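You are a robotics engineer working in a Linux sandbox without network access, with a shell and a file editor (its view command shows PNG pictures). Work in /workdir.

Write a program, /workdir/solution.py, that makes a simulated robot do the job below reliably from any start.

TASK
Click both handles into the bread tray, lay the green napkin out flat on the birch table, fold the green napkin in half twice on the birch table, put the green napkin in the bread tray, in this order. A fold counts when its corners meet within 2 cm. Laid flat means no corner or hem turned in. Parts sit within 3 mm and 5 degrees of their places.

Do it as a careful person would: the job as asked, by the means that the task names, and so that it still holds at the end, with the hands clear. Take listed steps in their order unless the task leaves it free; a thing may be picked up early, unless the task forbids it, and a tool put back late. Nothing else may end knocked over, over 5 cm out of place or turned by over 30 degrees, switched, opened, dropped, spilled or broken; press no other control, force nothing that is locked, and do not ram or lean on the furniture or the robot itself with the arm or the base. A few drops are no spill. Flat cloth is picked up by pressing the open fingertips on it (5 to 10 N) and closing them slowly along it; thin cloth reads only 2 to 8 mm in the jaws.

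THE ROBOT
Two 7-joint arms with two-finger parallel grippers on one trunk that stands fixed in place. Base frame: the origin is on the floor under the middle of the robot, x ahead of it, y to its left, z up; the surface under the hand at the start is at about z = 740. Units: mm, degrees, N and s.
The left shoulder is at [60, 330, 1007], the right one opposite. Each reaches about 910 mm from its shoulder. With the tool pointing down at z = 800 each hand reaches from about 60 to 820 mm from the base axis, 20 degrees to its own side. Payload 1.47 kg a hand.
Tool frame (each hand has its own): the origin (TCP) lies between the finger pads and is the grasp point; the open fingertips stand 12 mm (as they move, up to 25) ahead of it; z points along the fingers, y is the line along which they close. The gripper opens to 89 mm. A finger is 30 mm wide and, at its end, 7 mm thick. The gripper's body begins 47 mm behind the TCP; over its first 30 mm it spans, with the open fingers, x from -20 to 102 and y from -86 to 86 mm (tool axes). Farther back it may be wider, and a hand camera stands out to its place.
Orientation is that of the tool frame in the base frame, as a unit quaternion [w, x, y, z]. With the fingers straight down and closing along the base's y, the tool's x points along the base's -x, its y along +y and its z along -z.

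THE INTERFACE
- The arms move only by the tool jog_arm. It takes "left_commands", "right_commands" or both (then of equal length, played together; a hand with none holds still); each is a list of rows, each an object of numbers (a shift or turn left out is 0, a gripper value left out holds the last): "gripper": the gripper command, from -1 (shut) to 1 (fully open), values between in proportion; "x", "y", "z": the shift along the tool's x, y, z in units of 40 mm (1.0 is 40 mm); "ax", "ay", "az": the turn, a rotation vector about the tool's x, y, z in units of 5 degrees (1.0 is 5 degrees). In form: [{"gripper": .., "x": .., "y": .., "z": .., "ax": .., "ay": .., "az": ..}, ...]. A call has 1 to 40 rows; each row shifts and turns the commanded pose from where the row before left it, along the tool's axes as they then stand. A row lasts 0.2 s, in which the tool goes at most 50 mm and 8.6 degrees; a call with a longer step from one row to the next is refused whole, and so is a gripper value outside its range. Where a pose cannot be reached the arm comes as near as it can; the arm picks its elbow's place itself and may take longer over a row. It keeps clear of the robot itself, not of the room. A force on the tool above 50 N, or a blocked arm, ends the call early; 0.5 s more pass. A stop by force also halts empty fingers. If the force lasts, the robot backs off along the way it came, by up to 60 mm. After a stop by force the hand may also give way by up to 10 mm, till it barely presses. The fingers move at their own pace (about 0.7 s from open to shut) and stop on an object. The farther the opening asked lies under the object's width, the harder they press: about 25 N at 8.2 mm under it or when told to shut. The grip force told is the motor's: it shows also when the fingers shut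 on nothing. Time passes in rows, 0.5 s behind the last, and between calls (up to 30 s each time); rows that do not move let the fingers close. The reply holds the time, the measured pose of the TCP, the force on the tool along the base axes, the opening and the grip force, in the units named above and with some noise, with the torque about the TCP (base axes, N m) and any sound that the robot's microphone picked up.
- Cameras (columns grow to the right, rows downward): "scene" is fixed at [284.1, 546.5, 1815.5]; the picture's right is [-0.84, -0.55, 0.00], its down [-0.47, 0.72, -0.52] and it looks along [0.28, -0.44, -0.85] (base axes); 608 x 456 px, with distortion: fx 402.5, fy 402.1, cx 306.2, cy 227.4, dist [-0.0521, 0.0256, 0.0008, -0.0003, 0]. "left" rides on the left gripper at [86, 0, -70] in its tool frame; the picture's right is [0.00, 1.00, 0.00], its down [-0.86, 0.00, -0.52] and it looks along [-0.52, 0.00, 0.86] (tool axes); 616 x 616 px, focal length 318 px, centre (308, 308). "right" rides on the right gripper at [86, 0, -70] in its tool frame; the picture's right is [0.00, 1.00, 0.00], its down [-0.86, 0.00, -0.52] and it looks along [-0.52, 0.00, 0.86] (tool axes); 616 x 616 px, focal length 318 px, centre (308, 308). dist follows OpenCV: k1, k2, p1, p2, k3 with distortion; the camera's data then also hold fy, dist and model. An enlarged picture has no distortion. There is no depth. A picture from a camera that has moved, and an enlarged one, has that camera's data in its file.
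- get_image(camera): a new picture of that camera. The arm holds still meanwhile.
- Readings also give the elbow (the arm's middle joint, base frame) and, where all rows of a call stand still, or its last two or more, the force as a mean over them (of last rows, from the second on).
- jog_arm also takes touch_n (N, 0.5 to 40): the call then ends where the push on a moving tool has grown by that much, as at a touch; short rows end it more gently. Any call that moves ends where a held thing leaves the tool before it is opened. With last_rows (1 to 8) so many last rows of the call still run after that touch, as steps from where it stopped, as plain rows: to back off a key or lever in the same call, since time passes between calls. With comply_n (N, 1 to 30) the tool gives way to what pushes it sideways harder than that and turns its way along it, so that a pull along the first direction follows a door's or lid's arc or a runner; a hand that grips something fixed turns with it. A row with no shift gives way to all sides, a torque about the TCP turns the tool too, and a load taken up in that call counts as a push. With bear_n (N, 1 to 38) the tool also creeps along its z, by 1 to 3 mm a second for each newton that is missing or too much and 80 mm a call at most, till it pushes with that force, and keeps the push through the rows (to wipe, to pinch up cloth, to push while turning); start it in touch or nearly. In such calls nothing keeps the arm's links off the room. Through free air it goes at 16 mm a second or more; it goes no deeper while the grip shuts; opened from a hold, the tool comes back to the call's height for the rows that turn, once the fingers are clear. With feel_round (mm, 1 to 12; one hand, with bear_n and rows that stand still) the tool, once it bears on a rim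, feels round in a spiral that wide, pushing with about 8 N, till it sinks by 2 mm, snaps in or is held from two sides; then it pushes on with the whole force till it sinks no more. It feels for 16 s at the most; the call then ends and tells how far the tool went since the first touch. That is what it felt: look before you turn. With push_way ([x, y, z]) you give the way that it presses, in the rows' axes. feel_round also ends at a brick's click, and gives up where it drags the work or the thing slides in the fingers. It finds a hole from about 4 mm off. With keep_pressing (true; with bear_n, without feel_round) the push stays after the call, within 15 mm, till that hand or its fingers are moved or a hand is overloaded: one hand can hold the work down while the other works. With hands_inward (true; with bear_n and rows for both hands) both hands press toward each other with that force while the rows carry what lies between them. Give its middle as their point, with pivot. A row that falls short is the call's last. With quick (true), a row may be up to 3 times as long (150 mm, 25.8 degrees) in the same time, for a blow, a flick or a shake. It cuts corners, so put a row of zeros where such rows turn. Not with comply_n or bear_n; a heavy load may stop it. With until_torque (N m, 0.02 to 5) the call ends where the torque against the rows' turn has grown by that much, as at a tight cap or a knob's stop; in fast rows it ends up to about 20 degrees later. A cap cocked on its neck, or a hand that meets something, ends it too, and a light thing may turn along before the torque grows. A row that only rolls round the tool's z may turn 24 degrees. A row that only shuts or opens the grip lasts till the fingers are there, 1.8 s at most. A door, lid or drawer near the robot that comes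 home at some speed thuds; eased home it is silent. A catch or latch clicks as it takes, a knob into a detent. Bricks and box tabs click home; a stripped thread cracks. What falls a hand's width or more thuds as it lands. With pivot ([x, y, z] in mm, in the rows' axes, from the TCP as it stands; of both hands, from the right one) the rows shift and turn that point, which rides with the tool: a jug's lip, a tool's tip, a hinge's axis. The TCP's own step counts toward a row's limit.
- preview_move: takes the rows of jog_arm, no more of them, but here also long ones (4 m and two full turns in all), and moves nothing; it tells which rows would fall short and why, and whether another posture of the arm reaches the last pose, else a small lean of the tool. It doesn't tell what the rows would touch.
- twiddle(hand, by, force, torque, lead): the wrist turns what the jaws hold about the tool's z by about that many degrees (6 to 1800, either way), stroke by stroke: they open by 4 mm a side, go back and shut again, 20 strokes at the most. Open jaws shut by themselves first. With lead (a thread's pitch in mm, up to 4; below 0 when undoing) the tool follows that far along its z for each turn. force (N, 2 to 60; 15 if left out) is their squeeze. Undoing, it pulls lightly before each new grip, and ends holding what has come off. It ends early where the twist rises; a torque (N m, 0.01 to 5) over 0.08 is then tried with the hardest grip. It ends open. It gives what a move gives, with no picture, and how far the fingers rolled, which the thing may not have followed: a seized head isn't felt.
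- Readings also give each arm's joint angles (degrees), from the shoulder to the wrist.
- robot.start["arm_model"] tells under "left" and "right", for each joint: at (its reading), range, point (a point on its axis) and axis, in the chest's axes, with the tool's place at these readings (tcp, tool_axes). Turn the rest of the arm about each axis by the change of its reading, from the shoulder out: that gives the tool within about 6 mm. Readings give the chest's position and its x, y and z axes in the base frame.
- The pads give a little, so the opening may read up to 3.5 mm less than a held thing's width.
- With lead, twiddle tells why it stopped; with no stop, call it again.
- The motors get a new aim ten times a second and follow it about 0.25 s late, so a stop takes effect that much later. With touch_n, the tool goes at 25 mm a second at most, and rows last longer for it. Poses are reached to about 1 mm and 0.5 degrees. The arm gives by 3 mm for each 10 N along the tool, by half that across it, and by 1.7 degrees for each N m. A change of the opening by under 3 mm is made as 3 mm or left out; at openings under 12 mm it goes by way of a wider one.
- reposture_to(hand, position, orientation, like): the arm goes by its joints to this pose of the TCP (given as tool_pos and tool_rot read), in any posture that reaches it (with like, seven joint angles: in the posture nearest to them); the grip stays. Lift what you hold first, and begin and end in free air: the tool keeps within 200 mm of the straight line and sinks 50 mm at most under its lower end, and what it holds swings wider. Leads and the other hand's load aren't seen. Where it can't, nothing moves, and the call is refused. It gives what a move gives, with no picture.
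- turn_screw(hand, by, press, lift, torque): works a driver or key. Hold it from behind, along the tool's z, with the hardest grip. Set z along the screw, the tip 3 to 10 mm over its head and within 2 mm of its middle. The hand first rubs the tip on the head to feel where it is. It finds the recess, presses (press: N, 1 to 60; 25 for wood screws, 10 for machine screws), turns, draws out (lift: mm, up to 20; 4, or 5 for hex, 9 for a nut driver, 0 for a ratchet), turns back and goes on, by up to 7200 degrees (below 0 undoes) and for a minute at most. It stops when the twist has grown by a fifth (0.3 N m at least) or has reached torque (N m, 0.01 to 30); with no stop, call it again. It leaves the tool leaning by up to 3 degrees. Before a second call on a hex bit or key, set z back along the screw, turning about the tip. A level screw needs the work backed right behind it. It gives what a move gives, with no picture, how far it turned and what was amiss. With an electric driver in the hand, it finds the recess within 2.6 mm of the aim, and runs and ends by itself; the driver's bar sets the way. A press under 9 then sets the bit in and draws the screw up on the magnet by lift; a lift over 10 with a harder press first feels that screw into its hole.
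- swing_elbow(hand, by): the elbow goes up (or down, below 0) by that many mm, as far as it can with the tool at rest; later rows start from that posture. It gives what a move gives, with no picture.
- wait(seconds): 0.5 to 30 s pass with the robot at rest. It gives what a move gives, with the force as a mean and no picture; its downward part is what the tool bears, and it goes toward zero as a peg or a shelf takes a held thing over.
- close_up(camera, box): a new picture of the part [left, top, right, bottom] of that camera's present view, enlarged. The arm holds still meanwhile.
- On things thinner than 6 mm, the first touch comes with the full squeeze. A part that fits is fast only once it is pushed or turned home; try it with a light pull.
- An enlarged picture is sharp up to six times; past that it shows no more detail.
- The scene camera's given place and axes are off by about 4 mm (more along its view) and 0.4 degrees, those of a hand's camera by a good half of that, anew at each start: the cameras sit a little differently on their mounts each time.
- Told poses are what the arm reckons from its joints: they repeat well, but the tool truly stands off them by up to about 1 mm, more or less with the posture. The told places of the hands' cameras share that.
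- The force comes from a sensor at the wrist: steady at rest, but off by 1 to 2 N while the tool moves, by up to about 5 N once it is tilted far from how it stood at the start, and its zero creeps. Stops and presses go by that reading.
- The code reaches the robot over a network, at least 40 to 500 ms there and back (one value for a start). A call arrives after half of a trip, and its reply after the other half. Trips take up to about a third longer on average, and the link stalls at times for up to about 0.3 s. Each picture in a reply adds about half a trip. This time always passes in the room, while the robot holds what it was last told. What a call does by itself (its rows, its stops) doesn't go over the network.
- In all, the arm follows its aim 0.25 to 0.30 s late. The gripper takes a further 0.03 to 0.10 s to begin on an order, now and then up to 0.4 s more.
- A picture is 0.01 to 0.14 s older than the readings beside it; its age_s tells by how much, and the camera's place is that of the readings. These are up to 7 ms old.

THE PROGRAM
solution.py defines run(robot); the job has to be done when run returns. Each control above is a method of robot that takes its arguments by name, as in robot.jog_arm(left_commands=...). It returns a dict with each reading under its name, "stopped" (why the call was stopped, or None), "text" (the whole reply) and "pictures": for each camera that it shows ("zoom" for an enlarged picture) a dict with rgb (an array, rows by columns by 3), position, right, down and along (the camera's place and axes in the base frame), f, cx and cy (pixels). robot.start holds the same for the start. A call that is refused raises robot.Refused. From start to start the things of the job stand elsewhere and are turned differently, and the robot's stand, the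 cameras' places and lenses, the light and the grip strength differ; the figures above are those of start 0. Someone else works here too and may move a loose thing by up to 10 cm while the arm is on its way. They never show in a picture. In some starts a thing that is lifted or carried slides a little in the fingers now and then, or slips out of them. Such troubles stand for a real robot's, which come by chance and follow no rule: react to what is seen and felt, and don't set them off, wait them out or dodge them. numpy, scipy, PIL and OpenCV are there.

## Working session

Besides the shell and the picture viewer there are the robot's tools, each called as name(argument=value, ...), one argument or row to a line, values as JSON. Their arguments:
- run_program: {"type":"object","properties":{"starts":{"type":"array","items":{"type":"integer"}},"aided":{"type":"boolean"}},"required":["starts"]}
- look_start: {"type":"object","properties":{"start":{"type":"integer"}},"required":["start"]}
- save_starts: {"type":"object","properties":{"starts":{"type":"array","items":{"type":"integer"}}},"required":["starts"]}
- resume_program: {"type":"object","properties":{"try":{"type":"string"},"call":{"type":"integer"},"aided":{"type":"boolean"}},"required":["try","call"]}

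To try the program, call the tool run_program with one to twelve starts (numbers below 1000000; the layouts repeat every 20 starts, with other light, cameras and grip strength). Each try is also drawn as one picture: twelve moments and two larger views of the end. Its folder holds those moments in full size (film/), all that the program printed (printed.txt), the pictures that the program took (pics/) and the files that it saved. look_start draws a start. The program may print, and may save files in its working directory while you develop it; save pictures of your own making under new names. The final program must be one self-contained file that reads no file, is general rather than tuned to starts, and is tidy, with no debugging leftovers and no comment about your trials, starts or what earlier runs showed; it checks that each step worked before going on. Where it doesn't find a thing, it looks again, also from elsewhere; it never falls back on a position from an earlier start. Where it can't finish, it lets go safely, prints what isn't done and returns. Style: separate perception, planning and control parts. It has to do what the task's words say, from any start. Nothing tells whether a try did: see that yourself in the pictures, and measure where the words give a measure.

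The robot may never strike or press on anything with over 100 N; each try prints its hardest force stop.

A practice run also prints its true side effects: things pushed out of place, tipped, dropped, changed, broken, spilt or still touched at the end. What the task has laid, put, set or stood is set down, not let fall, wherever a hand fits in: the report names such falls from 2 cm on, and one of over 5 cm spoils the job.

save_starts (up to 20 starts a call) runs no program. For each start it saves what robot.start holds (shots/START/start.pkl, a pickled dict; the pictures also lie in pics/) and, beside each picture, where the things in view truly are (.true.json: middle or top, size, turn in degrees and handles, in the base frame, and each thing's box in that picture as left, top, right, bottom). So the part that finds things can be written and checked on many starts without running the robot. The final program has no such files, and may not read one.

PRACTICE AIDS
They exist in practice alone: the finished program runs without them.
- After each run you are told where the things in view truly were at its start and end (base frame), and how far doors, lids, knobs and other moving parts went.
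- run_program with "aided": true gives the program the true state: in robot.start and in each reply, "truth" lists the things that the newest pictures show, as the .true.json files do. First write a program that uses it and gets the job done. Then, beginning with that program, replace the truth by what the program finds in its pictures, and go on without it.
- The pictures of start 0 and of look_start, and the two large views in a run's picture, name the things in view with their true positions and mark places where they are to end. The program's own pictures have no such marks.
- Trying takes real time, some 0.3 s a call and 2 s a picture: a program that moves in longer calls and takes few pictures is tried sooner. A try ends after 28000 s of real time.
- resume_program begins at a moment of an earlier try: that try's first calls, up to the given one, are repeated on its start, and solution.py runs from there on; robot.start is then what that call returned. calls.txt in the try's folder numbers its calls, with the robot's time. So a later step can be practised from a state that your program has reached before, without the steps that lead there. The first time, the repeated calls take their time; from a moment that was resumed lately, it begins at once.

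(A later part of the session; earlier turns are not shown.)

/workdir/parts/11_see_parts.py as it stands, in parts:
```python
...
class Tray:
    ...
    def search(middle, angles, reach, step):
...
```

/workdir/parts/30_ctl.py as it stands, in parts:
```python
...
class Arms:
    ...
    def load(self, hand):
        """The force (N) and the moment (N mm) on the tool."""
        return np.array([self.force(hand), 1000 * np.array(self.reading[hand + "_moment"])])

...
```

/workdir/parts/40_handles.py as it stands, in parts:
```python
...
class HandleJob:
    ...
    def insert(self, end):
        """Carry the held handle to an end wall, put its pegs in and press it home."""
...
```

```bash
cd /workdir && grep -vE '^    #|^q ' runs/080_start28/log.txt | sed -n '/shake_out 1/,$p' | cut -c1-190 | head -60; cat dev/mont.py | head -20
```

```text
> shake_out 1
> pinched True {'l': ([625.0, 181.0], 3, 2.0)} steps [0.8]
c02 right area 0.47 true [[482, 153, 754], [417, 79, 741], [483, 315, 741], [430, 383, 856]] 0.43
> pinched True {'r': ([394.0, 93.0], -21, 2.3)} steps [0.8]
> hang 0.0 480.0
> hanging 421 [[476, 80, 934], [462, -121, 1122], [459, 100, 926], [461, 300, 1120]] [2.0, 2.3]
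> lay
> down 424 [[501, 86, 741], [318, -122, 746], [507, 102, 746], [319, 302, 750]] [2.0, 2.3]
c03 left area 0.41 true [[502, 79, 741], [318, -122, 746], [508, 96, 746], [331, 318, 766]] 0.42
> pinched True {'l': ([473.0, 99.0], -21, 2.0)} steps [0.8]
> hang 0.0 350.0
> hanging 445 [[460, 229, 1120], [462, -47, 1120], [459, 240, 1130], [439, 276, 815]] [2.0, 2.3]
> lay
> down 443 [[604, 228, 745], [607, -46, 745], [604, 239, 755], [301, 273, 767]] [2.0, 2.3]
c04 left area 0.46 true [[612, 237, 743], [612, -51, 745], [625, 255, 748], [300, 273, 767]] 0.47
c05 left area 0.46 true [[612, 237, 743], [612, -51, 745], [625, 255, 748], [300, 273, 767]] 0.47
> shake_out 0
> pinched True {'l': ([324.0, 253.0], 154, 2.0)} steps [0.8]
c06 right area 0.41 true [[449, 235, 741], [545, -2, 748], [379, 249, 741], [430, 400, 878]] 0.38
> pinched True {'r': ([528.0, 29.0], -56, 8.9)} steps [0.8]
> hang 0.0 480.0
> hanging 481 [[467, 128, 927], [466, -134, 1113], [458, 135, 914], [459, 346, 1144]] [2.0, 8.9]
> lay
> down 479 [[509, 129, 743], [322, -133, 744], [526, 133, 745], [315, 345, 770]] [2.0, 8.9]
c07 left area 0.45 true [[511, 113, 743], [322, -133, 744], [528, 118, 745], [294, 345, 764]] 0.45
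> pinched True {'l': ([496.0, 129.0], -41, 3.3)} steps [0.8]
> hang 0.0 350.0
> hanging 443 [[460, 267, 1121], [468, -52, 1105], [460, 273, 1140], [439, 277, 810]] [2.6, 8.9]
> lay
> down 447 [[605, 266, 747], [619, -38, 741], [606, 272, 766], [300, 274, 764]] [2.6, 8.9]
c08 left area 0.44 true [[614, 265, 743], [618, -31, 741], [629, 278, 758], [300, 274, 764]] 0.45
c09 left area 0.45 true [[614, 265, 743], [618, -31, 741], [629, 278, 758], [300, 274, 764]] 0.45
> shake_out 0
> pinched True {'l': ([327.0, 270.0], 178, 2.0)} steps [0.8]
c10 right area 0.55 true [[441, 208, 741], [536, -25, 741], [434, 192, 742], [428, 412, 872]] 0.47
> pinched True {'r': ([514.0, -4.0], -13, 2.0)} steps [0.8]
> hang 0.0 480.0
> hanging 501 [[472, 101, 934], [461, -139, 1121], [470, 111, 906], [460, 362, 1135]] [2.0, 2.0]
> lay
> down 499 [[510, 104, 742], [315, -138, 747], [534, 110, 744], [316, 361, 762]] [2.0, 2.0]
c11 left area 0.46 true [[510, 94, 742], [316, -138, 747], [534, 99, 743], [299, 339, 752]] 0.46
> pinched True {'l': ([505.0, 112.0], -44, 2.6)} steps [0.8]
> hang 0.0 350.0
> hanging 446 [[460, 258, 1132], [461, -49, 1121], [460, 262, 1132], [445, 264, 803]] [2.3, 2.0]
> lay
> down 445 [[603, 259, 757], [604, -48, 745], [604, 263, 757], [291, 268, 758]] [2.3, 2.0]
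c12 left area 0.44 true [[615, 251, 758], [601, -53, 745], [614, 248, 751], [290, 268, 758]] 0.45
c13 left area 0.45 true [[615, 251, 758], [601, -53, 745], [614, 248, 751], [290, 268, 758]] 0.45
> shake_out 0
> pinched True {'l': ([322.0, 257.0], 169, 2.0)} steps [0.8]
c14 right area 0.51 true [[432, 186, 740], [528, -3, 741], [430, 195, 744], [427, 413, 872]] 0.45
> pinched True {'r': ([532.0, 23.0], -130, 2.0)} steps [0.8]
> hang 0.0 480.0
> hanging 496 [[461, 123, 905], [460, -137, 1120], [454, 104, 915], [459, 359, 1135]] [2.0, 2.0]
> lay
> down 497 [[529, 121, 744], [317, -138, 747], [524, 104, 749], [316, 359, 763]] [2.0, 2.0]
c15 left area 0.44 true [[530, 113, 744], [317, -138, 746], [525, 95, 747], [292, 341, 754]] 0.44
> pinched True {'l': ([496.0, 112.0], -14, 2.0)} steps [0.8]
> hang 0.0 350.0
> hanging 469 [[460, 284, 1126], [460, -54, 1120], [460, 264, 1134], [445, 296, 808]] [2.0, 2.0]
import sys,glob
from PIL import Image, ImageDraw
def mont(files,out,cols=3,size=500):
    rows=(len(files)+cols-1)//cols
    ims=[Image.open(f).convert('RGB') for f in files]
    H=max(int(im.height*size/im.width) for im in ims)
    W=Image.new('RGB',(cols*size,rows*H))
    for i,(f,im) in enumerate(zip(files,ims)):
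        im=im.resize((size,int(im.height*size/im.width)),Image.LANCZOS)
        ImageDraw.Draw(im).text((3,3),f.split('/')[-2][:14]+' '+f.split('/')[-1][:-4],fill=(255,255,0),font_size=14,stroke_width=1,stroke_fill=(0,0,0))
        W.paste(im,((i%cols)*size,(i//cols)*H))
    W.save(out)
if __name__=='__main__':
    mont(sys.argv[3:],'tmp/m.png',int(sys.argv[1]),int(sys.argv[2]))
```

```bash
cd /workdir && python3 dev/mont.py 4 400 runs/080_start28/c0{3,4,7,8}.png runs/080_start28/c1{1,2,5}.png runs/080_start29/c04.png
```

```text
(no output)
```

View /workdir/tmp/m.png

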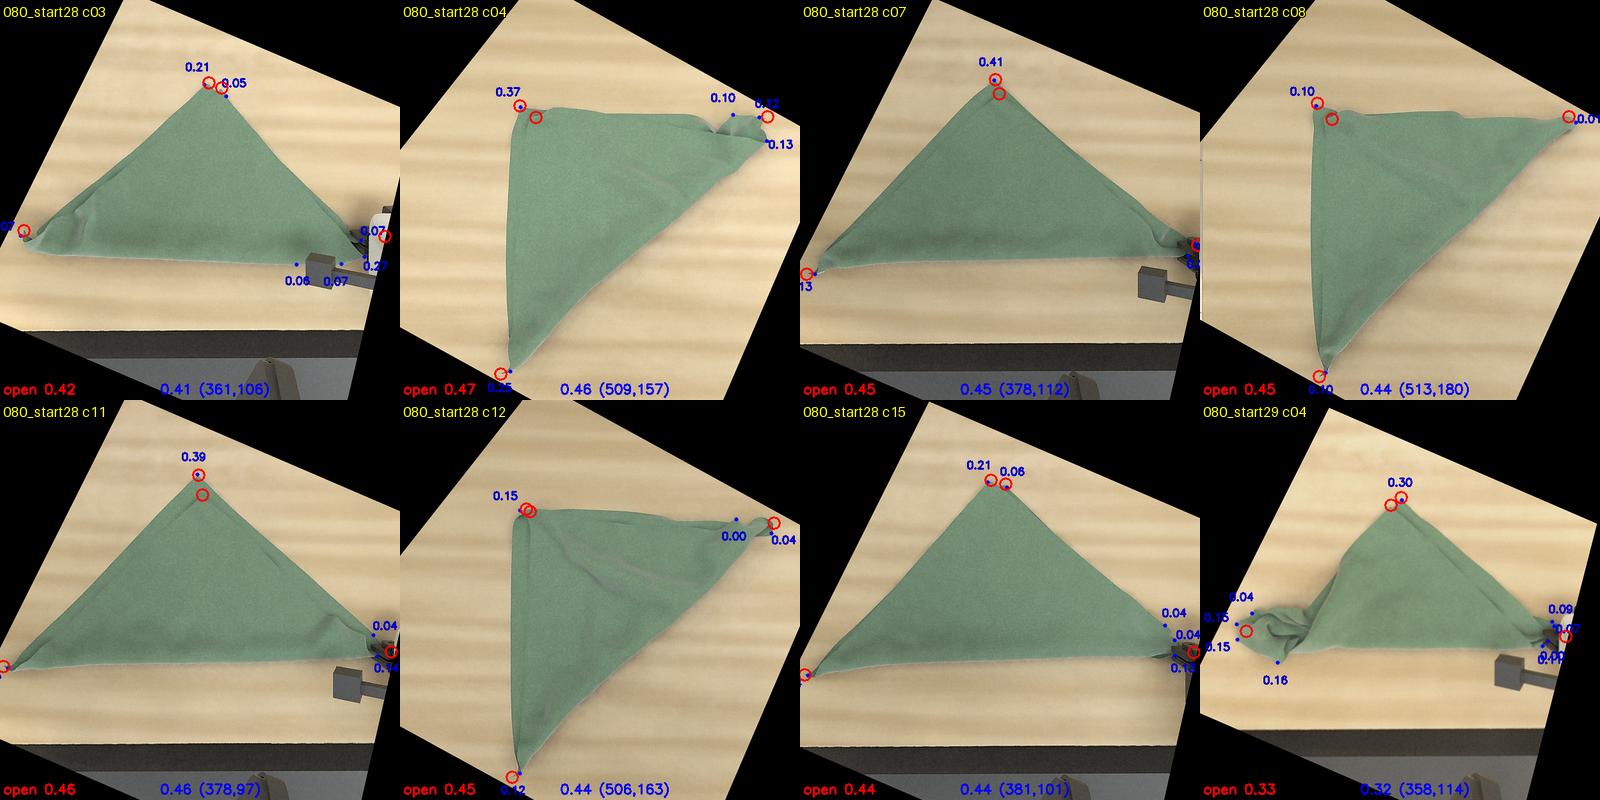

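```bash
cd /workdir && cat > dev/sh.py <<'EOF'
import sys,re,glob,numpy as np,ast
for d in sorted(sum((glob.glob(f'/workdir/runs/{r}_*') for r in sys.argv[1:]),[])):
    A=[l for l in open(d+'/log.txt').read().split('\n') if not l.startswith('    #')]
    out=[]
    idx=[i for i,l in enumerate(A) if re.match(r'> (shake_out|relay)|! flat',l)]+[len(A)]
    for a,b in zip(idx,idx[1:]):
        if 'shake' not in A[a]:
            out.append('R' if 'relay' in A[a] else 'FLAT'); continue
        L=A[a:b]; pre=[l for l in A[:a] if re.match(r'c\d+ ',l)][-1]
        cs=[l for l in L if re.match(r'c\d+ ',l)]
        h=[i for i,l in enumerate(L) if l.startswith('> hang 0.0 350')]
        s='[%s'%re.search(r'area (\S+)',pre)[1][1:]
        if h:
            c=[l for l in L[:h[0]] if re.match(r'c\d+ ',l)][-1]; p=[l for l in L[:h[0]] if 'pinched' in l][-1]
            m=re.search(r'true (\[\[.*\]\])',c)
            if m:
                T=np.array(ast.literal_eval(m[1])); an=np.array(ast.literal_eval(re.search(r'\((\[[^\]]*\])',p)[1]))
                o=np.argsort(np.linalg.norm(T[:,:2]-an,axis=1))
                s+=' a%s o%d g%s'%(re.search(r'area (\S+)',c)[1][1:],np.linalg.norm(T[o[0],:2]-T[o[1],:2]),re.search(r'([\d.]+)\)\}',p)[1])
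        else: s+=' -'
        out.append(s+' >%s]'%(re.search(r'area (\S+)',cs[-1])[1][1:] if cs else '?'))
    print(d.split('runs/')[1].replace('_start','/'),*out)
EOF
python3 dev/sh.py 070 078 080
```

```text
070/20 [.22 a.46 o68 g2.0 >.69] R FLAT
070/21 [.24 a.33 o45 g1.7 >.97] R R FLAT
070/22 [.21 a.52 o118 g1.9 >.83] R FLAT
070/23
070/24 [.27 a.49 o67 g2.1 >.02] FLAT
070/25 [.26 a.37 o6 g1.4 >.92] R FLAT
070/26 [.22 - >.22] [.22 a.41 o69 g1.9 >.97] FLAT
070/27
070/29 [.23 a.38 o51 g2.0 >.85] R FLAT
070/35 [.23 a.30 o173 g10.4 >.41] [.41 a.47 o37 g10.1 >.89] R FLAT
070/38 [.22 a.45 o16 g1.9 >.95] R FLAT
070/39 [.27 - >.30] [.30 a.46 o24 g9.6 >.94] R FLAT
078/21 [.24 a.45 o31 g1.9 >.88] R FLAT [.27 - >.12] [.12 - >.16] [.16 a.48 o202 g1.9 >.75] R FLAT [.27 a.34 o21 g1.9 >.69] R
078/23 [.23 a.46 o15 g2.0 >.47] [.47 a.48 o15 g2.0 >.83] R FLAT [.29 - >.15] [.15 a.44 o22 g2.0 >.99] FLAT [.48 a.46 o39 g1.5 >.46]
078/25 [.26 a.44 o32 g3.2 >.98] FLAT [.27 - >.21] [.21 a.40 o77 g2.2 >.64] R FLAT
078/27 [.22 a.46 o83 g2.1 >.66] R R FLAT [.23 - >.15] [.15 - >.20] [.20 a.34 o38 g10.4 >.44] [.44 a.52 o75 g2.1 >.77] R R
078/28 [.31 a.42 o26 g3.3 >.37] [.37 a.48 o81 g2.0 >.95] R FLAT [.28 - >.18] [.18 - >.15] [.15 a.47 o61 g11.2 >.96] R FLAT
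078/30 [.28 - >.24] [.24 a.49 o83 g1.9 >.99] FLAT [.30 - >.18] [.18 a.43 o214 g1.9 >.87] R R FLAT
078/31 [.30 a.69 o200 g2.1 >.90] R FLAT [.26 - >.14] [.14 a.39 o269 g2.1 >.87] R FLAT
078/32 [.21 a.46 o63 g1.9 >.87] R FLAT [.26 a.28 o34 g1.9 >.32] [.32 a.43 o224 g1.6 >.80] R FLAT [.27 - >.04] [.04 - >.04] [.04 - >.04] [.04 - >.04] [.04 - >.04] [.04 - >.04] [.04 - >?]
078/33 [.27 a.47 o102 g2.0 >.53] [.53 a.45 o68 g2.0 >.92] R R FLAT
078/34 [.26 a.36 o29 g1.9 >.64] R FLAT [.27 - >.17] [.17 a.24 o70 g3.0 >.46] [.46 a.43 o10 g3.0 >.43] [.43 a.42 o52 g2.2 >.42] [.42 a.42 o22 g3.0 >.38] [.38 a.41 o43 g2.2 >.41]
078/36 [.21 a.46 o108 g2.1 >.59] R R FLAT [.27 - >.16] [.16 - >.26] [.26 a.48 o181 g2.3 >.97] R FLAT
078/37 [.31 a.65 o164 g1.9 >.98] FLAT [.26 - >.12] [.12 - >.16] [.16 - >.15] [.15 a.38 o108 g1.9 >.86] R FLAT [.51 a.45 o22 g2.4 >.46] [.46 a.45 o34 g2.4 >.86] R FLAT
080/21 [.24 a.47 o25 g1.9 >.94] R FLAT
080/22 [.21 a.46 o16 g2.3 >.46] [.46 a.48 o52 g1.9 >.84] R FLAT
080/23 [.23 a.20 o132 g2.0 >.31] [.31 a.48 o69 g2.0 >.89] R FLAT
080/24 [.27 a.51 o51 g2.1 >.01] FLAT [.27 a.34 o11 g2.4 >.34]
080/25 [.26 a.33 o90 g2.2 >.89] R FLAT
080/27 [.22 a.47 o53 g2.1 >.88] R FLAT
080/28 [.31 a.41 o18 g2.0 >.46] [.46 a.45 o17 g3.3 >.45] [.45 a.46 o24 g2.6 >.45] [.45 a.44 o18 g2.0 >.44]
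080/29 [.23 a.32 o15 g2.4 >.42] [.42 a.43 o293 g2.0 >.50] [.50 a.43 o151 g2.0 >.82] R
080/32 [.21 a.41 o96 g1.9 >.99] R FLAT
080/34 [.26 a.44 o21 g2.2 >.45] [.45 a.67 o227 g1.9 >.50] [.50 a.41 o37 g1.9 >.81] R
080/35 [.23 a.50 o71 g2.0 >.65] R FLAT
080/38 [.22 a.51 o171 g1.9 >.99] R FLAT
```

```bash
cd /workdir; for s in 21 23 24 35 22 27; do echo "== $s"; grep -vE '^    #' runs/080_start$s/log.txt | grep -B1 -A30 '! flat' | sed '/! fold1/q' | grep -E '^(q |> (corner|pinched))' | sed -E 's/sides.*gaps/gaps/; s/  +/ /g; s/, /,/g; s/steps.*//' | cut -c1-170; done
```

```text
== 21
q t=252 [[287,-69],[637,-63],[639,291],[289,282]] gaps [ 1. 2. 3. -3.] waves [1. 3. 2. 2.] cr [23. 14. 15. 21.] bulge 17
> corner [639. 290.8] -> [626.5 286. ] true [[641,-63,741],[288,-68,749],[283,284,742],[633,287,752]]
> corner [288.8 282.1] -> [288.3 281.6] true [[641,-63,741],[288,-68,749],[283,284,742],[633,287,752]]
> pinched True {'l': ([614.0,256.0],91,1.9),'r': ([302.0,252.0],91,1.9)} 
> corner [637.3 -63.3] -> [640.7 -57.2] true [[644,-57,741],[291,-63,749],[300,3,792],[641,4,801]]
> corner [286.9 -69.4] -> [288.9 -66.4] true [[644,-57,741],[291,-63,749],[300,3,792],[641,3,801]]
q t=303 [[289,-72],[654,-72],[650,105],[295,106]] gaps [7. 4. 3. 3.] waves [1. 2. 1. 1.] cr [22. 28. 17. 15.] bulge 17
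== 23
q t=326 [[285,-62],[633,-69],[643,280],[293,286]] gaps [ 3. 3. -2. 3.] waves [1. 1. 2. 1.] cr [13. 14. 13. 28.] bulge 15
> corner [643.4 279.5] -> [634.5 282.7] true [[292,290,743],[639,284,752],[634,-66,741],[281,-62,741]]
> corner [292.8 286.1] -> [295.9 287.6] true [[292,290,743],[639,284,752],[634,-66,741],[281,-62,741]]
> pinched True {'l': ([621.0,253.0],89,2.0),'r': ([308.0,257.0],89,8.0)} 
> corner [632.9 -68.7] -> [628.9 -68.1] true [[297,11,792],[635,-2,806],[633,-70,743],[282,-57,741]]
> corner [285.3 -62.5] -> [283.8 -59.9] true [[297,11,792],[635,-2,805],[633,-70,743],[282,-57,741]]
q t=370 [[283,-62],[632,-79],[641,97],[291,111]] gaps [3. 3. 4. 2.] waves [1. 1. 2. 7.] cr [62. 19. 13. 15.] bulge 43
== 24
q t=215 [[275,-57],[628,-65],[627,288],[278,297]] gaps [1. 4. 3. 2.] waves [2. 1. 1. 1.] cr [16. 17. 16. 22.] bulge 16
> corner [627.2 288.2] -> [626.2 284.8] true [[272,-56,742],[624,-61,741],[625,281,751],[287,297,757]]
> corner [278.5 297.2] -> [293. 296.3] true [[272,-56,742],[624,-61,741],[625,281,751],[287,297,757]]
> pinched True {'l': ([612.0,255.0],89,2.1),'r': ([305.0,266.0],89,2.1)} 
> corner [627.7 -65. ] -> [620.1 -67.3] true [[269,-45,742],[622,-62,741],[622,1,803],[287,15,795]]
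> corner [274.8 -57.2] -> [273. -46.7] true [[269,-45,742],[622,-62,741],[622,1,803],[287,15,795]]
q t=276 [[268,-55],[629,-76],[637,97],[283,124]] gaps [8. 2. 2. 8.] waves [3. 2. 5. 1.] cr [30. 45. 16. 15.] bulge 18
== 35
q t=269 [[294,-70],[643,-54],[619,295],[273,277]] gaps [ 1. 1. -1. 3.] waves [1. 1. 3. 1.] cr [13. 14. 15. 16.] bulge 14
> corner [619.5 294.7] -> [614. 294.4] true [[297,-72,741],[287,275,765],[629,296,747],[650,-53,747]]
> corner [272.8 277.1] -> [277.3 276.4] true [[297,-72,741],[287,275,765],[629,296,747],[650,-53,747]]
> pinched True {'l': ([602.0,264.0],93,2.0),'r': ([292.0,247.0],93,1.6)} 
> corner [643.5 -54.1] -> [642.7 -58.1] true [[296,-60,741],[318,2,819],[651,12,791],[648,-59,747]]
> corner [294.1 -70.4] -> [297.7 -61.7] true [[296,-60,741],[318,2,819],[651,13,791],[648,-59,747]]
q t=326 [[293,-71],[654,-73],[648,101],[300,103]] gaps [13. 2. 4. 1.] waves [2. 3. 4. 1.] cr [26. 19. 15. 15.] bulge 17
== 22
q t=325 [[276,-44],[633,-61],[644,293],[288,310]] gaps [2. 1. 1. 2.] waves [1. 2. 2. 1.] cr [16. 16. 16. 15.] bulge 16
> corner [644.1 293.5] -> [643.1 291.5] true [[645,294,741],[293,310,741],[280,-42,741],[629,-60,753]]
> corner [288.3 310.1] -> [292.4 311.4] true [[645,294,741],[293,310,741],[280,-42,741],[629,-60,753]]
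> pinched True {'l': ([629.0,262.0],87,1.9),'r': ([304.0,281.0],87,1.9)} 
> corner [633.1 -60.8] -> [624.6 -59.9] true [[639,6,793],[289,28,793],[281,-35,741],[629,-59,753]]
> corner [276. -43.7] -> [278.4 -35.3] true [[639,6,793],[289,28,793],[281,-35,741],[629,-59,753]]
q t=373 [[272,-39],[636,-70],[641,109],[286,139]] gaps [6. 4. 1. 1.] waves [3. 1. 1. 1.] cr [46. 49. 15. 14.] bulge 18
== 27
q t=213 [[296,-67],[645,-65],[650,287],[299,285]] gaps [ 4. -0. 3. 2.] waves [2. 2. 1. 1.] cr [16. 19. 20. 18.] bulge 19
> corner [650. 287.] -> [637. 288.9] true [[297,288,741],[295,-65,741],[640,-65,751],[639,288,755]]
> corner [298.6 284.8] -> [297.7 287.3] true [[297,288,741],[295,-65,741],[640,-65,751],[639,288,755]]
> pinched True {'l': ([624.0,259.0],90,2.1),'r': ([311.0,257.0],90,2.1)} 
> corner [644.6 -64.9] -> [646. -58.9] true [[306,5,791],[299,-56,741],[646,-60,751],[638,2,816]]
> corner [296.2 -67.1] -> [296.7 -53.6] true [[306,5,791],[299,-56,741],[646,-60,751],[638,2,816]]
q t=263 [[300,-59],[661,-77],[663,102],[310,113]] gaps [ 3. 6. 2. -1.] waves [1. 1. 1. 1.] cr [23. 22. 17. 18.] bulge 22
```

```bash
cd /workdir && cat > dev/reg.py <<'EOF'
import sys,re,glob,numpy as np,ast
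L_=lambda s:np.array(ast.literal_eval(s),float)
V=lambda s:np.array(s.strip('[] ').split(),float)
rows=[]
for d in sorted(sum((glob.glob(f'/workdir/runs/{r}_*') for r in ('070','078','080')),[])):
    A=[l for l in open(d+'/log.txt').read().split('\n') if not l.startswith('    #')]
    for a in [i for i,l in enumerate(A) if l.startswith('! flat')]:
        R=dict(n=d.split('runs/')[1].replace('_start','/'),run=d.split('runs/')[1][:3]); fold=1; cs=[]; ps=[]; order=None
        q=L_(re.search(r'\[\[.*\]\]',A[a-1])[0]) if A[a-1].startswith('q') else None
        for l in A[a+1:]:
            if l.startswith('! flat'): break
            m=re.search(r'true (\[\[.*\]\])',l)
            if m:
                T=L_(m[1])
                if order is None: f=lambda sx,sy:int(np.argmax(sx*T[:,0]+sy*T[:,1])); order=[f(-1,-1),f(-1,1),f(1,1),f(1,-1)]
                T=T[order]
            m=re.match(r'> corner (\[.*?\]) -> (\[.*?\]|None)',l)
            if m: cs.append((V(m[1]),None if m[2]=='None' else V(m[2]),T))
            if l.startswith('> pinched'): ps.append(ast.literal_eval(re.search(r'\{.*\}',l)[0]))
            if l.startswith('! fold'):
                R[fold]=dict(cs=cs,ps=ps,T=T); cs=[];ps=[]; fold+=1
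                if fold==3: break
        rows.append(R)
if __name__=='__main__':
  D=[]
  for R in rows:
    if 1 not in R: continue
    F=R[1]; cs=F['cs']
    if len(cs)!=4 or any(c[1] is None for c in cs): print(R['n'],'calls',len(cs),(F['T'][1]-F['T'][0])[:2],(F['T'][2]-F['T'][3])[:2]); continue
    T=F['T']; e=np.r_[(T[2]-T[3])[:2],(T[1]-T[0])[:2]]
    dq=np.array([c[0]-c[1] for c in cs]); ls=np.linalg.norm(cs[0][1]-cs[1][1]); lt=np.linalg.norm(cs[2][1]-cs[3][1])
    g=[F['ps'][0][h][2] for h in 'lr']
    print(R['n'],'far',e[:2].astype(int),'near',e[2:].astype(int),'| q-seen',*[v.round().astype(int) for v in dq],'len %d %d'%(ls,lt),g)
    D.append((R['run'],e,dq.ravel(),ls,lt,g))
  import pickle; pickle.dump(D,open('/workdir/tmp/reg1.pkl','wb'))
EOF
python3 dev/reg.py; grep -n "FOLDS = " -A1 dev/old/parts_1855/21_plan_cloth.py dev/old/parts_1645/21_plan_cloth.py | cut -c1-230
```

```text
070/20 far [-6 -6] near [ 6 -6] | q-seen [-5 -3] [-1 -6] [-6 -5] [ 0 -6] len 351 350 [2.0, 8.4]
070/21 far [ 3 -4] near [ 7 -1] | q-seen [9 1] [1 6] [ 1 -4] [ 2 -4] len 349 350 [1.9, 1.7]
070/22 far [-2 -8] near [  3 -10] | q-seen [8 1] [-7  1] [4 6] [-2 -5] len 339 344 [8.4, 1.9]
070/24 far [-6 -9] near [-1 -1] | q-seen [3 1] [-5  6] [10 -2] [ 1 -8] len 349 341 [2.1, 2.1]
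070/25 far [ -4 -31] near [11  6] | q-seen [-2 -4] [ 3 -1] [-9 -4] [-4 -2] len 350 345 [2.2, 2.2]
070/26 far [-5 12] near [-7  0] | q-seen [ 8 -2] [ 2 -1] [ 1 -5] [-1 -2] len 341 346 [9.6, 1.9]
070/29 far [ -6 -18] near [-2  4] | q-seen [ 6 -1] [-10  -2] [2 1] [1 8] len 334 340 [2.0, 2.0]
070/35 far [ -5 -10] near [ 8 -5] | q-seen [-7 -3] [-8  1] [0 2] [-3 -6] len 342 340 [2.0, 2.9]
070/38 far [4 1] near [1 3] | q-seen [0 0] [-2 -4] [-3  4] [ 1 -9] len 350 347 [1.5, 9.6]
070/39 far [-1 -5] near [7 9] | q-seen [ 4 -1] [-3  1] [ 2 -4] [-8 -1] len 342 341 [2.0, 2.0]
078/21 far [10  5] near [ 8 -3] | q-seen [1 6] [1 4] [-2  3] [-3 -3] len 344 347 [1.7, 1.7]
078/21 far [-1  4] near [ 9 -1] | q-seen [0 0] [-9  2] [-3  1] [-1 -1] len 344 352 [1.9, 10.1]
078/23 far [2 0] near [8 0] | q-seen [6 0] [3 6] [ 4 -3] [-10   0] len 343 338 [2.0, 1.5]
078/23 far [ 1 11] near [  2 -11] | q-seen [ 1 -2] [3 4] [-2 -2] [2 3] len 350 347 [2.0, 2.0]
078/25 far [ 4 19] near [-4 -5] | q-seen [-1 -1] [0 2] [-1 -7] [-1  0] len 347 344 [2.2, 2.2]
078/25 far [-2 21] near [  4 -13] | q-seen [ 2 -1] [ 2 -3] [-1  0] [  3 -12] len 348 350 [2.2, 2.2]
078/27 far [ 0 10] near [ 9 -9] | q-seen [0 3] [ 5 -1] [ 7 -4] [ 6 -9] len 351 348 [9.1, 2.1]
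078/28 far [ 7 12] near [12 11] | q-seen [8 0] [-2 -2] [4 0] [ 0 -8] len 341 342 [2.0, 2.0]
078/28 far [-5 -5] near [6 2] | q-seen [-4  0] [-1 10] [-6  0] [2 1] len 351 346 [2.0, 1.7]
078/30 far [ 2 18] near [  7 -17] | q-seen [12 -1] [-2  4] [2 2] [-13  -2] len 330 327 [10.3, 1.9]
078/30 far [-5  6] near [  8 -17] | q-seen [5 4] [-3  6] [8 0] [ 0 -5] len 343 336 [2.3, 1.9]
078/31 far [-2  0] near [ 4 -2] | q-seen [2 2] [-10   1] [0 1] [-3 -6] len 343 347 [2.1, 8.8]
078/31 far [3 2] near [  8 -18] | q-seen [1 7] [-2  3] [2 4] [-11 -14] len 347 342 [2.1, 8.4]
078/32 far [4 1] near [ 10 -30] | q-seen [2 0] [-4  5] [3 3] [-1 -1] len 337 342 [1.6, 1.9]
078/32 far [11 27] near [ 13 -10] | q-seen [10 -1] [1 1] [-1  5] [ -5 -10] len 335 346 [1.9, 1.6]
078/33 far [-3  0] near [11  2] | q-seen [ 0 -2] [0 2] [ 4 -4] [ -1 -10] len 347 349 [2.0, 2.0]
078/34 far [ 3 16] near [7 6] | q-seen [ 4 -2] [-2  0] [-1 -6] [-6 -2] len 342 345 [1.9, 1.9]
078/36 far [ 6 10] near [ 10 -17] | q-seen [6 0] [-4  4] [0 2] [-3 -3] len 338 344 [2.1, 2.1]
078/36 far [ 0 -1] near [7 3] | q-seen [-2  2] [0 2] [-1  0] [ 0 -1] len 352 351 [1.7, 1.7]
078/37 far [1 5] near [19 -9] | q-seen [9 2] [-6 -1] [ 3 -1] [ 6 -6] len 332 343 [1.9, 1.9]
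078/37 far [ 2 66] near [11 93] | q-seen [0 0] [-12  -2] [7 1] [ 1 -6] len 333 340 [1.9, 1.9]
078/37 far [4 0] near [6 4] | q-seen [8 2] [ 4 -1] [10 -2] [ 2 -4] len 346 341 [1.9, 1.6]
080/21 far [8 4] near [10 -7] | q-seen [12  5] [0 0] [-3 -6] [-2 -3] len 338 351 [1.9, 1.9]
080/22 far [-7 16] near [ 1 18] | q-seen [1 2] [-4 -1] [ 8 -1] [-2 -8] len 351 347 [1.9, 1.9]
080/23 far [1 2] near [ 6 45] | q-seen [ 9 -3] [-3 -2] [ 4 -1] [ 2 -3] len 338 345 [2.0, 8.0]
080/24 far [0 4] near [ 17 -12] | q-seen [1 3] [-14   1] [8 2] [  2 -10] len 333 347 [2.1, 2.1]
080/25 far [ 0 -4] near [3 5] | q-seen [ 6 -1] [ 4 -2] [ 8 -2] [-1 -3] len 346 342 [2.2, 2.2]
080/27 far [6 5] near [10  2] | q-seen [13 -2] [ 1 -2] [-1 -6] [  0 -13] len 339 349 [2.1, 2.1]
080/32 far [-1 -1] near [6 6] | q-seen [1 4] [0 4] [-2 -1] [-4  0] len 345 350 [1.9, 10.3]
080/35 far [8 6] near [ 17 -18] | q-seen [6 0] [-4  1] [1 4] [-4 -9] len 337 345 [2.0, 1.6]
080/38 far [1 1] near [1 6] | q-seen [ 8 -1] [-9 -3] [ 2 -6] [-1 -8] len 338 344 [1.9, 8.9]
dev/old/parts_1855/21_plan_cloth.py:233:FOLDS = [Fold(each(2, 3), each(1, 0), each(13., 13.), each(28., 25.), "left", 4., 1, (), (NAPKIN + 2, QUARTER[1])),
dev/old/parts_1855/21_plan_cloth.py-234-         Fold(each(2, 1), each(3, 0), each(9., 20.), each(33., 36.), "right", 4., 2, ("right",), QUARTER)]
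--
dev/old/parts_1645/21_plan_cloth.py:212:FOLDS = [Fold({"right": 3, "left": 2}, {"right": 0, "left": 1}, 1, (), .5, 23., (NAPKIN + 2, NAPKIN / 2 + 2)),
dev/old/parts_1645/21_plan_cloth.py-213-         Fold({"right": 1, "left": 2}, {"right": 0, "left": 3}, 2, ("right",), 1., 32., QUARTER)]
```

```bash
cd /workdir && cat > dev/reg2.py <<'EOF'
import pickle,numpy as np
from scipy.optimize import least_squares
D=pickle.load(open('/workdir/tmp/reg1.pkl','rb'))
E=np.array([d[1] for d in D]); X=np.array([np.r_[d[2],d[4]-d[3],d[5][0]>5,d[5][1]>5] for d in D]); run=np.array([[d[0]==r for r in ('070','078','080')] for d in D],float)
names='slx sly srx sry tlx tly trx try dlen jl jr'.split()
def fit(A,y): return least_squares(lambda w:A@w-y,np.zeros(A.shape[1]),loss='cauchy',f_scale=6).x
def loo(A,y): return np.array([y[i]-A[i]@fit(np.delete(A,i,0),np.delete(y,i)) for i in range(len(y))])
sc=lambda r:np.sqrt(np.mean(np.minimum(r**2,18**2)))
for k,n in enumerate(['farx','fary','nearx','neary']):
    y=E[:,k]; print(n,'base %.1f'%sc(loo(run,y)),fit(run,y).round(1),end=' | ')
    for j in range(len(names)):
        A=np.c_[run,X[:,j]]; s=sc(loo(A,y))
        if s<sc(loo(run,y))-.15: print(names[j],'%.1f (w %.2f)'%(s,fit(A,y)[-1]),end='; ')
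    print()
for k,js in ((0,(0,4)),(2,(8,)),(2,(0,4,2,6)),(0,(0,4,2,6)),(3,(7,3)),(3,(7,3,8))):
    A=np.c_[run,X[:,js]]; print(k,[names[j] for j in js],'%.1f'%sc(loo(A,E[:,k])),fit(A,E[:,k]).round(2))
EOF
python3 dev/reg2.py; python3 dev/l2.py 070 078 | cut -c1-140
```

```text
farx base 4.4 [-3.5  1.7  1.5] | slx 4.0 (w 0.41); 
fary base 8.7 [-6.8  5.1  3. ] | 
nearx base 5.4 [4.1 8.1 6.8] | try 5.2 (w -0.30); dlen 4.9 (w 0.40); 
neary base 10.1 [ 0.1 -4.5  3.9] | slx 9.9 (w -0.53); try 9.8 (w 0.62); jl 9.8 (w -8.87); 
0 ['slx', 'tlx'] 3.8 [-4.07  0.79 -0.85  0.48 -0.24]
2 ['dlen'] 4.9 [4.43 7.94 4.7  0.4 ]
2 ['slx', 'tlx', 'srx', 'trx'] 6.0 [ 3.58  8.01  5.84  0.16 -0.22 -0.09  0.03]
0 ['slx', 'tlx', 'srx', 'trx'] 4.0 [-4.    0.73 -0.68  0.46 -0.21  0.07 -0.08]
3 ['try', 'sry'] 10.0 [ 1.94 -1.94  7.42  0.65 -0.12]
3 ['try', 'sry', 'dlen'] 10.2 [ 2.43  1.    8.58  0.63 -0.53 -0.52]
     after f1: L2-L1, L3-L4 | carry2 z L3 L4 gapR tries | after f2: L2 L3 L4 rel L1 (z abs) | hand-L1 | L1 move
20 (  6  -6  1) ( -6  -6  8) z 1 | 74  50 2.8 1| (  2  -7  1) ( -7  -2  6) ( 19  12 18) z 1 [46 10] [-3 -4] 32
21 (  7  -1  1) (  3  -4  7) z 5 | 55  57 1.9 1| (  6  -1  1) (-15  -5 11) ( -2  -3  2) z 1 [45 14] [-1 -2] 24
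22 (  3 -10  1) ( -2  -8 10) z 1 | 65  61 1.9 1| (  6 -11  1) ( -7  -7  1) ( 10   6  6) z 1 [44  1] [-3 -6] 22
24 ( -1  -1  4) ( -6  -9 15) z 1 | 74  54 2.7 1| ( -2  -2  2) ( -5   3  2) (  4   8 19) z 1 [42 14] [-1 -1] 21
25 ( 11   6 14) ( -4 -31  2) z 1 | 52  16 2.2 1| (  4  -1  7) ( -9   8 15) (124 130 10) z 1 [47  9] [-2 -2] 181
26 ( -7   0 10) ( -5  12 11) z 6 | 56  53 3.2 2| (-10  -2  2) ( -6   8 11) ( -6   3 11) z 1 [40 10] [-3  0] 14
29 ( -2   4 12) ( -6 -18  9) z 3 | 66  52 2.0 1| ( -2   0  2) (-23   1  1) (  8  21 13) z 1 [43 14] [ 0 -2] 39
35 (  8  -5  7) ( -5 -10 13) z 5 | 80  67 2.3 1| (  6  -5  8) (-14   6  1) (  1  21  6) z 1 [44 15] [-7  0] 27
38 (  1   3  3) (  4   1  5) z 3 | 54  50 3.0 1| (  3   1  2) ( -4  -1 13) (  0   6 11) z 1 [45 12] [-3 -9] 13
39 (  7   9 15) ( -1  -5  8) z 1 | 55  57 2.8 2| (  5   2  3) ( -6   2 15) (  6   4 14) z 1 [44 24] [-3 -1] 16
21 (  8  -3  8) ( 10   5  2) z 7 | 65  53 3.6 3| ( 12  -5  3) ( 14  13 10) ( 11  -4 16) z 2 [47 15] [-3 -1] 21
21 (  9  -1  6) ( -1   4  9) z 8 | 71  61 2.4 1| (  6  -2  1) (  1  -6  3) ( 21 -14  2) z 1 [53 12] [-5  1] 25
23 (  8   0  3) (  2   0  9) z 4 | 57  66 4.1 2| (  8  -1  1) ( -1  -3  9) ( 14  -7  2) z 1 [47 16] [-2 -1] 17
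25 ( -4  -5  5) (  4  19 13) z 3 | 54  57 3.2 1| ( -4  -4  5) ( -3  11 12) (  2  -5  9) z 3 [50  7] [-1 -2] 17
25 (  4 -13  8) ( -2  21  2) z 2 | 52  33 2.2 1| (  4 -12  5) ( -2   4 16) (  4  -4  6) z 5 [52  1] [-2 -2] 20
27 (  9  -9  9) (  0  10 17) z 1 | 80  64 2.3 2| (  9  -7  2) ( -2  -1  4) (  3   3  7) z 4 [50  9] [-3 -2] 13
28 ( 12  11 19) (  7  12 16) z 4 | 80  66 2.0 1| ( 11  -5  6) (-13   7  9) (  5   0  3) z 1 [48 16] [-1 -2] 27
28 (  6   2  7) ( -5  -5  9) z 2 | 57  52 3.3 2| (  5   2  5) (  1   0 10) (  6  10 15) z 5 [45 21] [-3 -2] 15
30 (  7 -17  1) (  2  18 19) z 1 | 75  55 1.9 2| (  4 -19  1) (  2 -11  4) ( 22 -24  7) z 3 [47  0] [-12   4] 33
30 (  8 -17  1) ( -5   6  3) z 1 | 53  53 2.7 5| (  9 -16  1) ( 12 -17 18) ( 28 -24  7) z 1 [48 10] [-15   0] 37
31 (  4  -2 12) ( -2   0  2) z 1 | 56  50 2.1 1| (  2  -1  7) ( 12  -3 11) ( 21   5  9) z 7 [50 16] [-2 -3] 22
31 (  8 -18  1) (  3   2  9) z 1 | 69  43 2.1 1| (  9 -17  1) (  4 -13 10) ( 34 -18  7) z 4 [51 -2] [-4 -2] 39
32 ( 10 -30  6) (  4   1  2) z 1 | 69  64 2.9 1| ( 13 -28  5) ( 21 -17  9) ( 27 -25 15) z 3 [ 59 -12] [-9 -2] 39
32 ( 13 -10  3) ( 11  27 12) z 1 | 56  48 2.4 1| ( 13 -10  1) ( -6  18 14) (  5  -8 14) z 7 [49  0] [-3 -3] 36
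33 ( 11   2 16) ( -3   0  3) z 1 | 73  58 2.7 1| (  5  -3  4) ( -6   3 12) (  1   2 14) z 3 [47 16] [-2  1] 15
34 (  7   6 16) (  3  16 19) z 9 | 57  66 2.2 2| ( 11 -11  8) ( -1   5 14) (  6  -4  5) z 1 [51 12] [-28   4] 21
36 ( 10 -17 10) (  6  10  4) z 5 | 58  64 2.3 1| ( 11 -20  1) ( 11  -6 17) ( 22 -15  3) z 1 [52  3] [-9 -1] 27
36 (  7   3  3) (  0  -1  9) z 1 | 75  52 2.3 2| (  4   4  2) ( -7   1  1) ( 13  -1 19) z 1 [51 17] [-3 -1] 27
37 ( 19  -9  7) (  1   5  9) z 1 | 54  54 2.4 1| ( 16 -14  1) (-15  11  9) ( 12  -8 17) z 1 [51 11] [-1  0] 41
37 (  6   4 14) (  4   0 13) z11 | 53  56 2.4 1| (  2   2  5) ( -1  -5 16) ( 13   3  6) z 1 [47 17] [-2 -9] 19
```

```bash
cd /workdir && cat > dev/reg3.py <<'EOF'
import sys; sys.path.insert(0,'/workdir/dev')
from reg import *
from scipy.optimize import least_squares
def fit(A,y): return least_squares(lambda w:A@w-y,np.zeros(A.shape[1]),loss='cauchy',f_scale=6).x
def loo(A,y): return np.array([y[i]-A[i]@fit(np.delete(A,i,0),np.delete(y,i)) for i in range(len(y))])
sc=lambda r:np.sqrt(np.mean(np.minimum(r**2,18**2)))
E=[];X=[];run=[];TT=[]
for R in rows:
    if 2 not in R: continue
    cs=R[2]['cs']
    if len(cs)<4 or any(c[1] is None for c in cs[:2]+cs[-2:]): continue
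    T=R[2]['T']; T1=R[1]['T']
    E.append(np.r_[((T[2]+T[3])/2-(T[0]+T[1])/2)[:2],(T[3]-T[2])[:2]]); TT.append((R['run'],T))
    X.append(np.r_[np.ravel([c[0]-c[1] for c in cs[:2]+cs[-2:]]),(T1[2]-T1[3])[:2],(T1[1]-T1[0])[:2],len(R[2]['ps'])>1,R[2]['ps'][0]['r'][2]]); run.append([R['run']==r for r in ('070','078','080')])
E,X,run=map(lambda a:np.array(a,float),(E,X,run)); print(len(E)); names='slx sly srx sry tlx tly trx try f1x f1y n1x n1y retry gap'.split(); print(dict(zip(names,X.mean(0).round(1))))
for k,n in enumerate(['midx','midy','L4-L3x','L4-L3y']):
    y=E[:,k]; b=sc(loo(run,y)); print(n,'base %.1f'%b,fit(run,y).round(1),end=' | ')
    for j in range(len(names)):
        A=np.c_[run,X[:,j]]; s=sc(loo(A,y))
        if s<b-.12: print(names[j],'%.1f (w %.2f)'%(s,fit(A,y)[-1]),end='; ')
    print()
sp=lambda T:max(np.linalg.norm(a-b) for a in T for b in T)
par={'070':(32,1),'078':(36,4),'080':(33.5,0)}
for r in ('070','078','080'):
    best=[]
    for ax in range(-10,11,2):
        for ay in range(-8,9,2):
            s=np.array([sp(T+np.array([[0,0,0],[0,0,0],[ax,ay,0],[ax,ay,0]])) for q,T in TT if q==r]); best.append((round(float(np.mean(1/(1+np.exp((s-20)/2.5)))),2),ax,ay))
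    print(r,sorted(best)[-3:],[b for b in best if b[1:]==(0,0)])
EOF
python3 dev/reg3.py
```

```text
40
{'slx': np.float64(-0.3), 'sly': np.float64(3.2), 'srx': np.float64(1.5), 'sry': np.float64(0.7), 'tlx': np.float64(-2.6), 'tly': np.float64(4.3), 'trx': np.float64(-6.0), 'try': np.float64(1.4), 'f1x': np.float64(0.7), 'f1y': np.float64(2.9), 'n1x': np.float64(6.7), 'n1y': np.float64(-2.2), 'retry': np.float64(0.4), 'gap': np.float64(3.9)}
midx base 8.3 [-2.8  2.5 -1.3] | 
midy base 7.8 [6.  2.5 0.5] | tly 7.0 (w 0.59); 
L4-L3x base 9.4 [13.1 10.1 15.8] | n1x 8.4 (w 0.73); 
L4-L3y base 9.3 [ 8.  -6.9 -1.8] | slx 9.0 (w -0.67); srx 8.9 (w -0.70); f1x 8.5 (w -0.85); f1y 7.6 (w -0.75); n1x 9.2 (w -0.72); gap 9.1 (w -0.52); 
070 [(0.41, 2, -4), (0.41, 4, -6), (0.41, 4, -4)] [(0.37, 0, 0)]
078 [(0.36, -2, -4), (0.36, 0, -6), (0.36, 0, -4)] [(0.32, 0, 0)]
080 [(0.43, 0, -2), (0.43, 2, -4), (0.43, 2, -2)] [(0.42, 0, 0)]
```

```bash
cd /workdir && python3 dev/kv.py '078_*/k_*t.pkl'; echo; echo; python3 dev/kv.py '078_*/k_*y.pkl'; echo; echo;  python3 dev/kv.py '080_*/k_*.pkl' '078_start27/k_01t.pkl'
```

```text
21/k_01t true 25 est 27; 21/k_02t true 27 est 29; 23/k_01t true 17 est 23; 23/k_02t true 17 est 22; 25/k_01t true 17 est 17; 25/k_03t true 20 est 20; 25/k_04t true 21 est 19; 27/k_01t true 12 est 50; 28/k_01t true 27 est 30; 28/k_02t true 27 est 31; 28/k_04t true 15 est 8; 30/k_01t true 32 est 37; 30/k_02t true 34 est 39; 30/k_03t true 37 est 22; 30/k_04t true 35 est 21; 31/k_01t true 21 est 25; 31/k_02t true 22 est 24; 31/k_03t true 38 est 33; 31/k_04t true 35 est 31; 32/k_01t true 38 est 40; 32/k_02t true 36 est 33; 32/k_03t true 35 est 32; 33/k_01t true 14 est 8; 34/k_01t true 20 est 23; 34/k_02t true 24 est 29; 36/k_01t true 26 est 20; 36/k_02t true 26 est 21; 36/k_04t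 true 26 est 29; 36/k_05t true 27 est 20; 37/k_01t true 18 est 26; 37/k_02t true 19 est 25; 

25/k_02y true 28 est 32; 25/k_05y true 67 est 19; 28/k_03y true 30 est 22; 28/k_05y true 49 est 54; 30/k_05y true 40 est 21; 31/k_05y true 39 est 37; 33/k_02y true 30 est 32; 34/k_03y true 34 est 43; 36/k_03y true 32 est 24; 36/k_06y true 20 est 19; 37/k_03y true 16 est 22; 

27/k_01t true 12 est 50; 21/k_01t true 34 est 34; 21/k_02y true 104 est 23; 22/k_01t true 9 est 13; 22/k_02y true 23 est 12; 23/k_01t true 36 est 22; 25/k_01t true 13 est 19; 25/k_02y true 14 est 18; 27/k_01t true 23 est 28; 27/k_02y true 82 est 39; 32/k_01t true 17 est 25; 32/k_02y true 17 est 24; 35/k_01t true 26 est 23; 35/k_02y true 29 est 35; 
```

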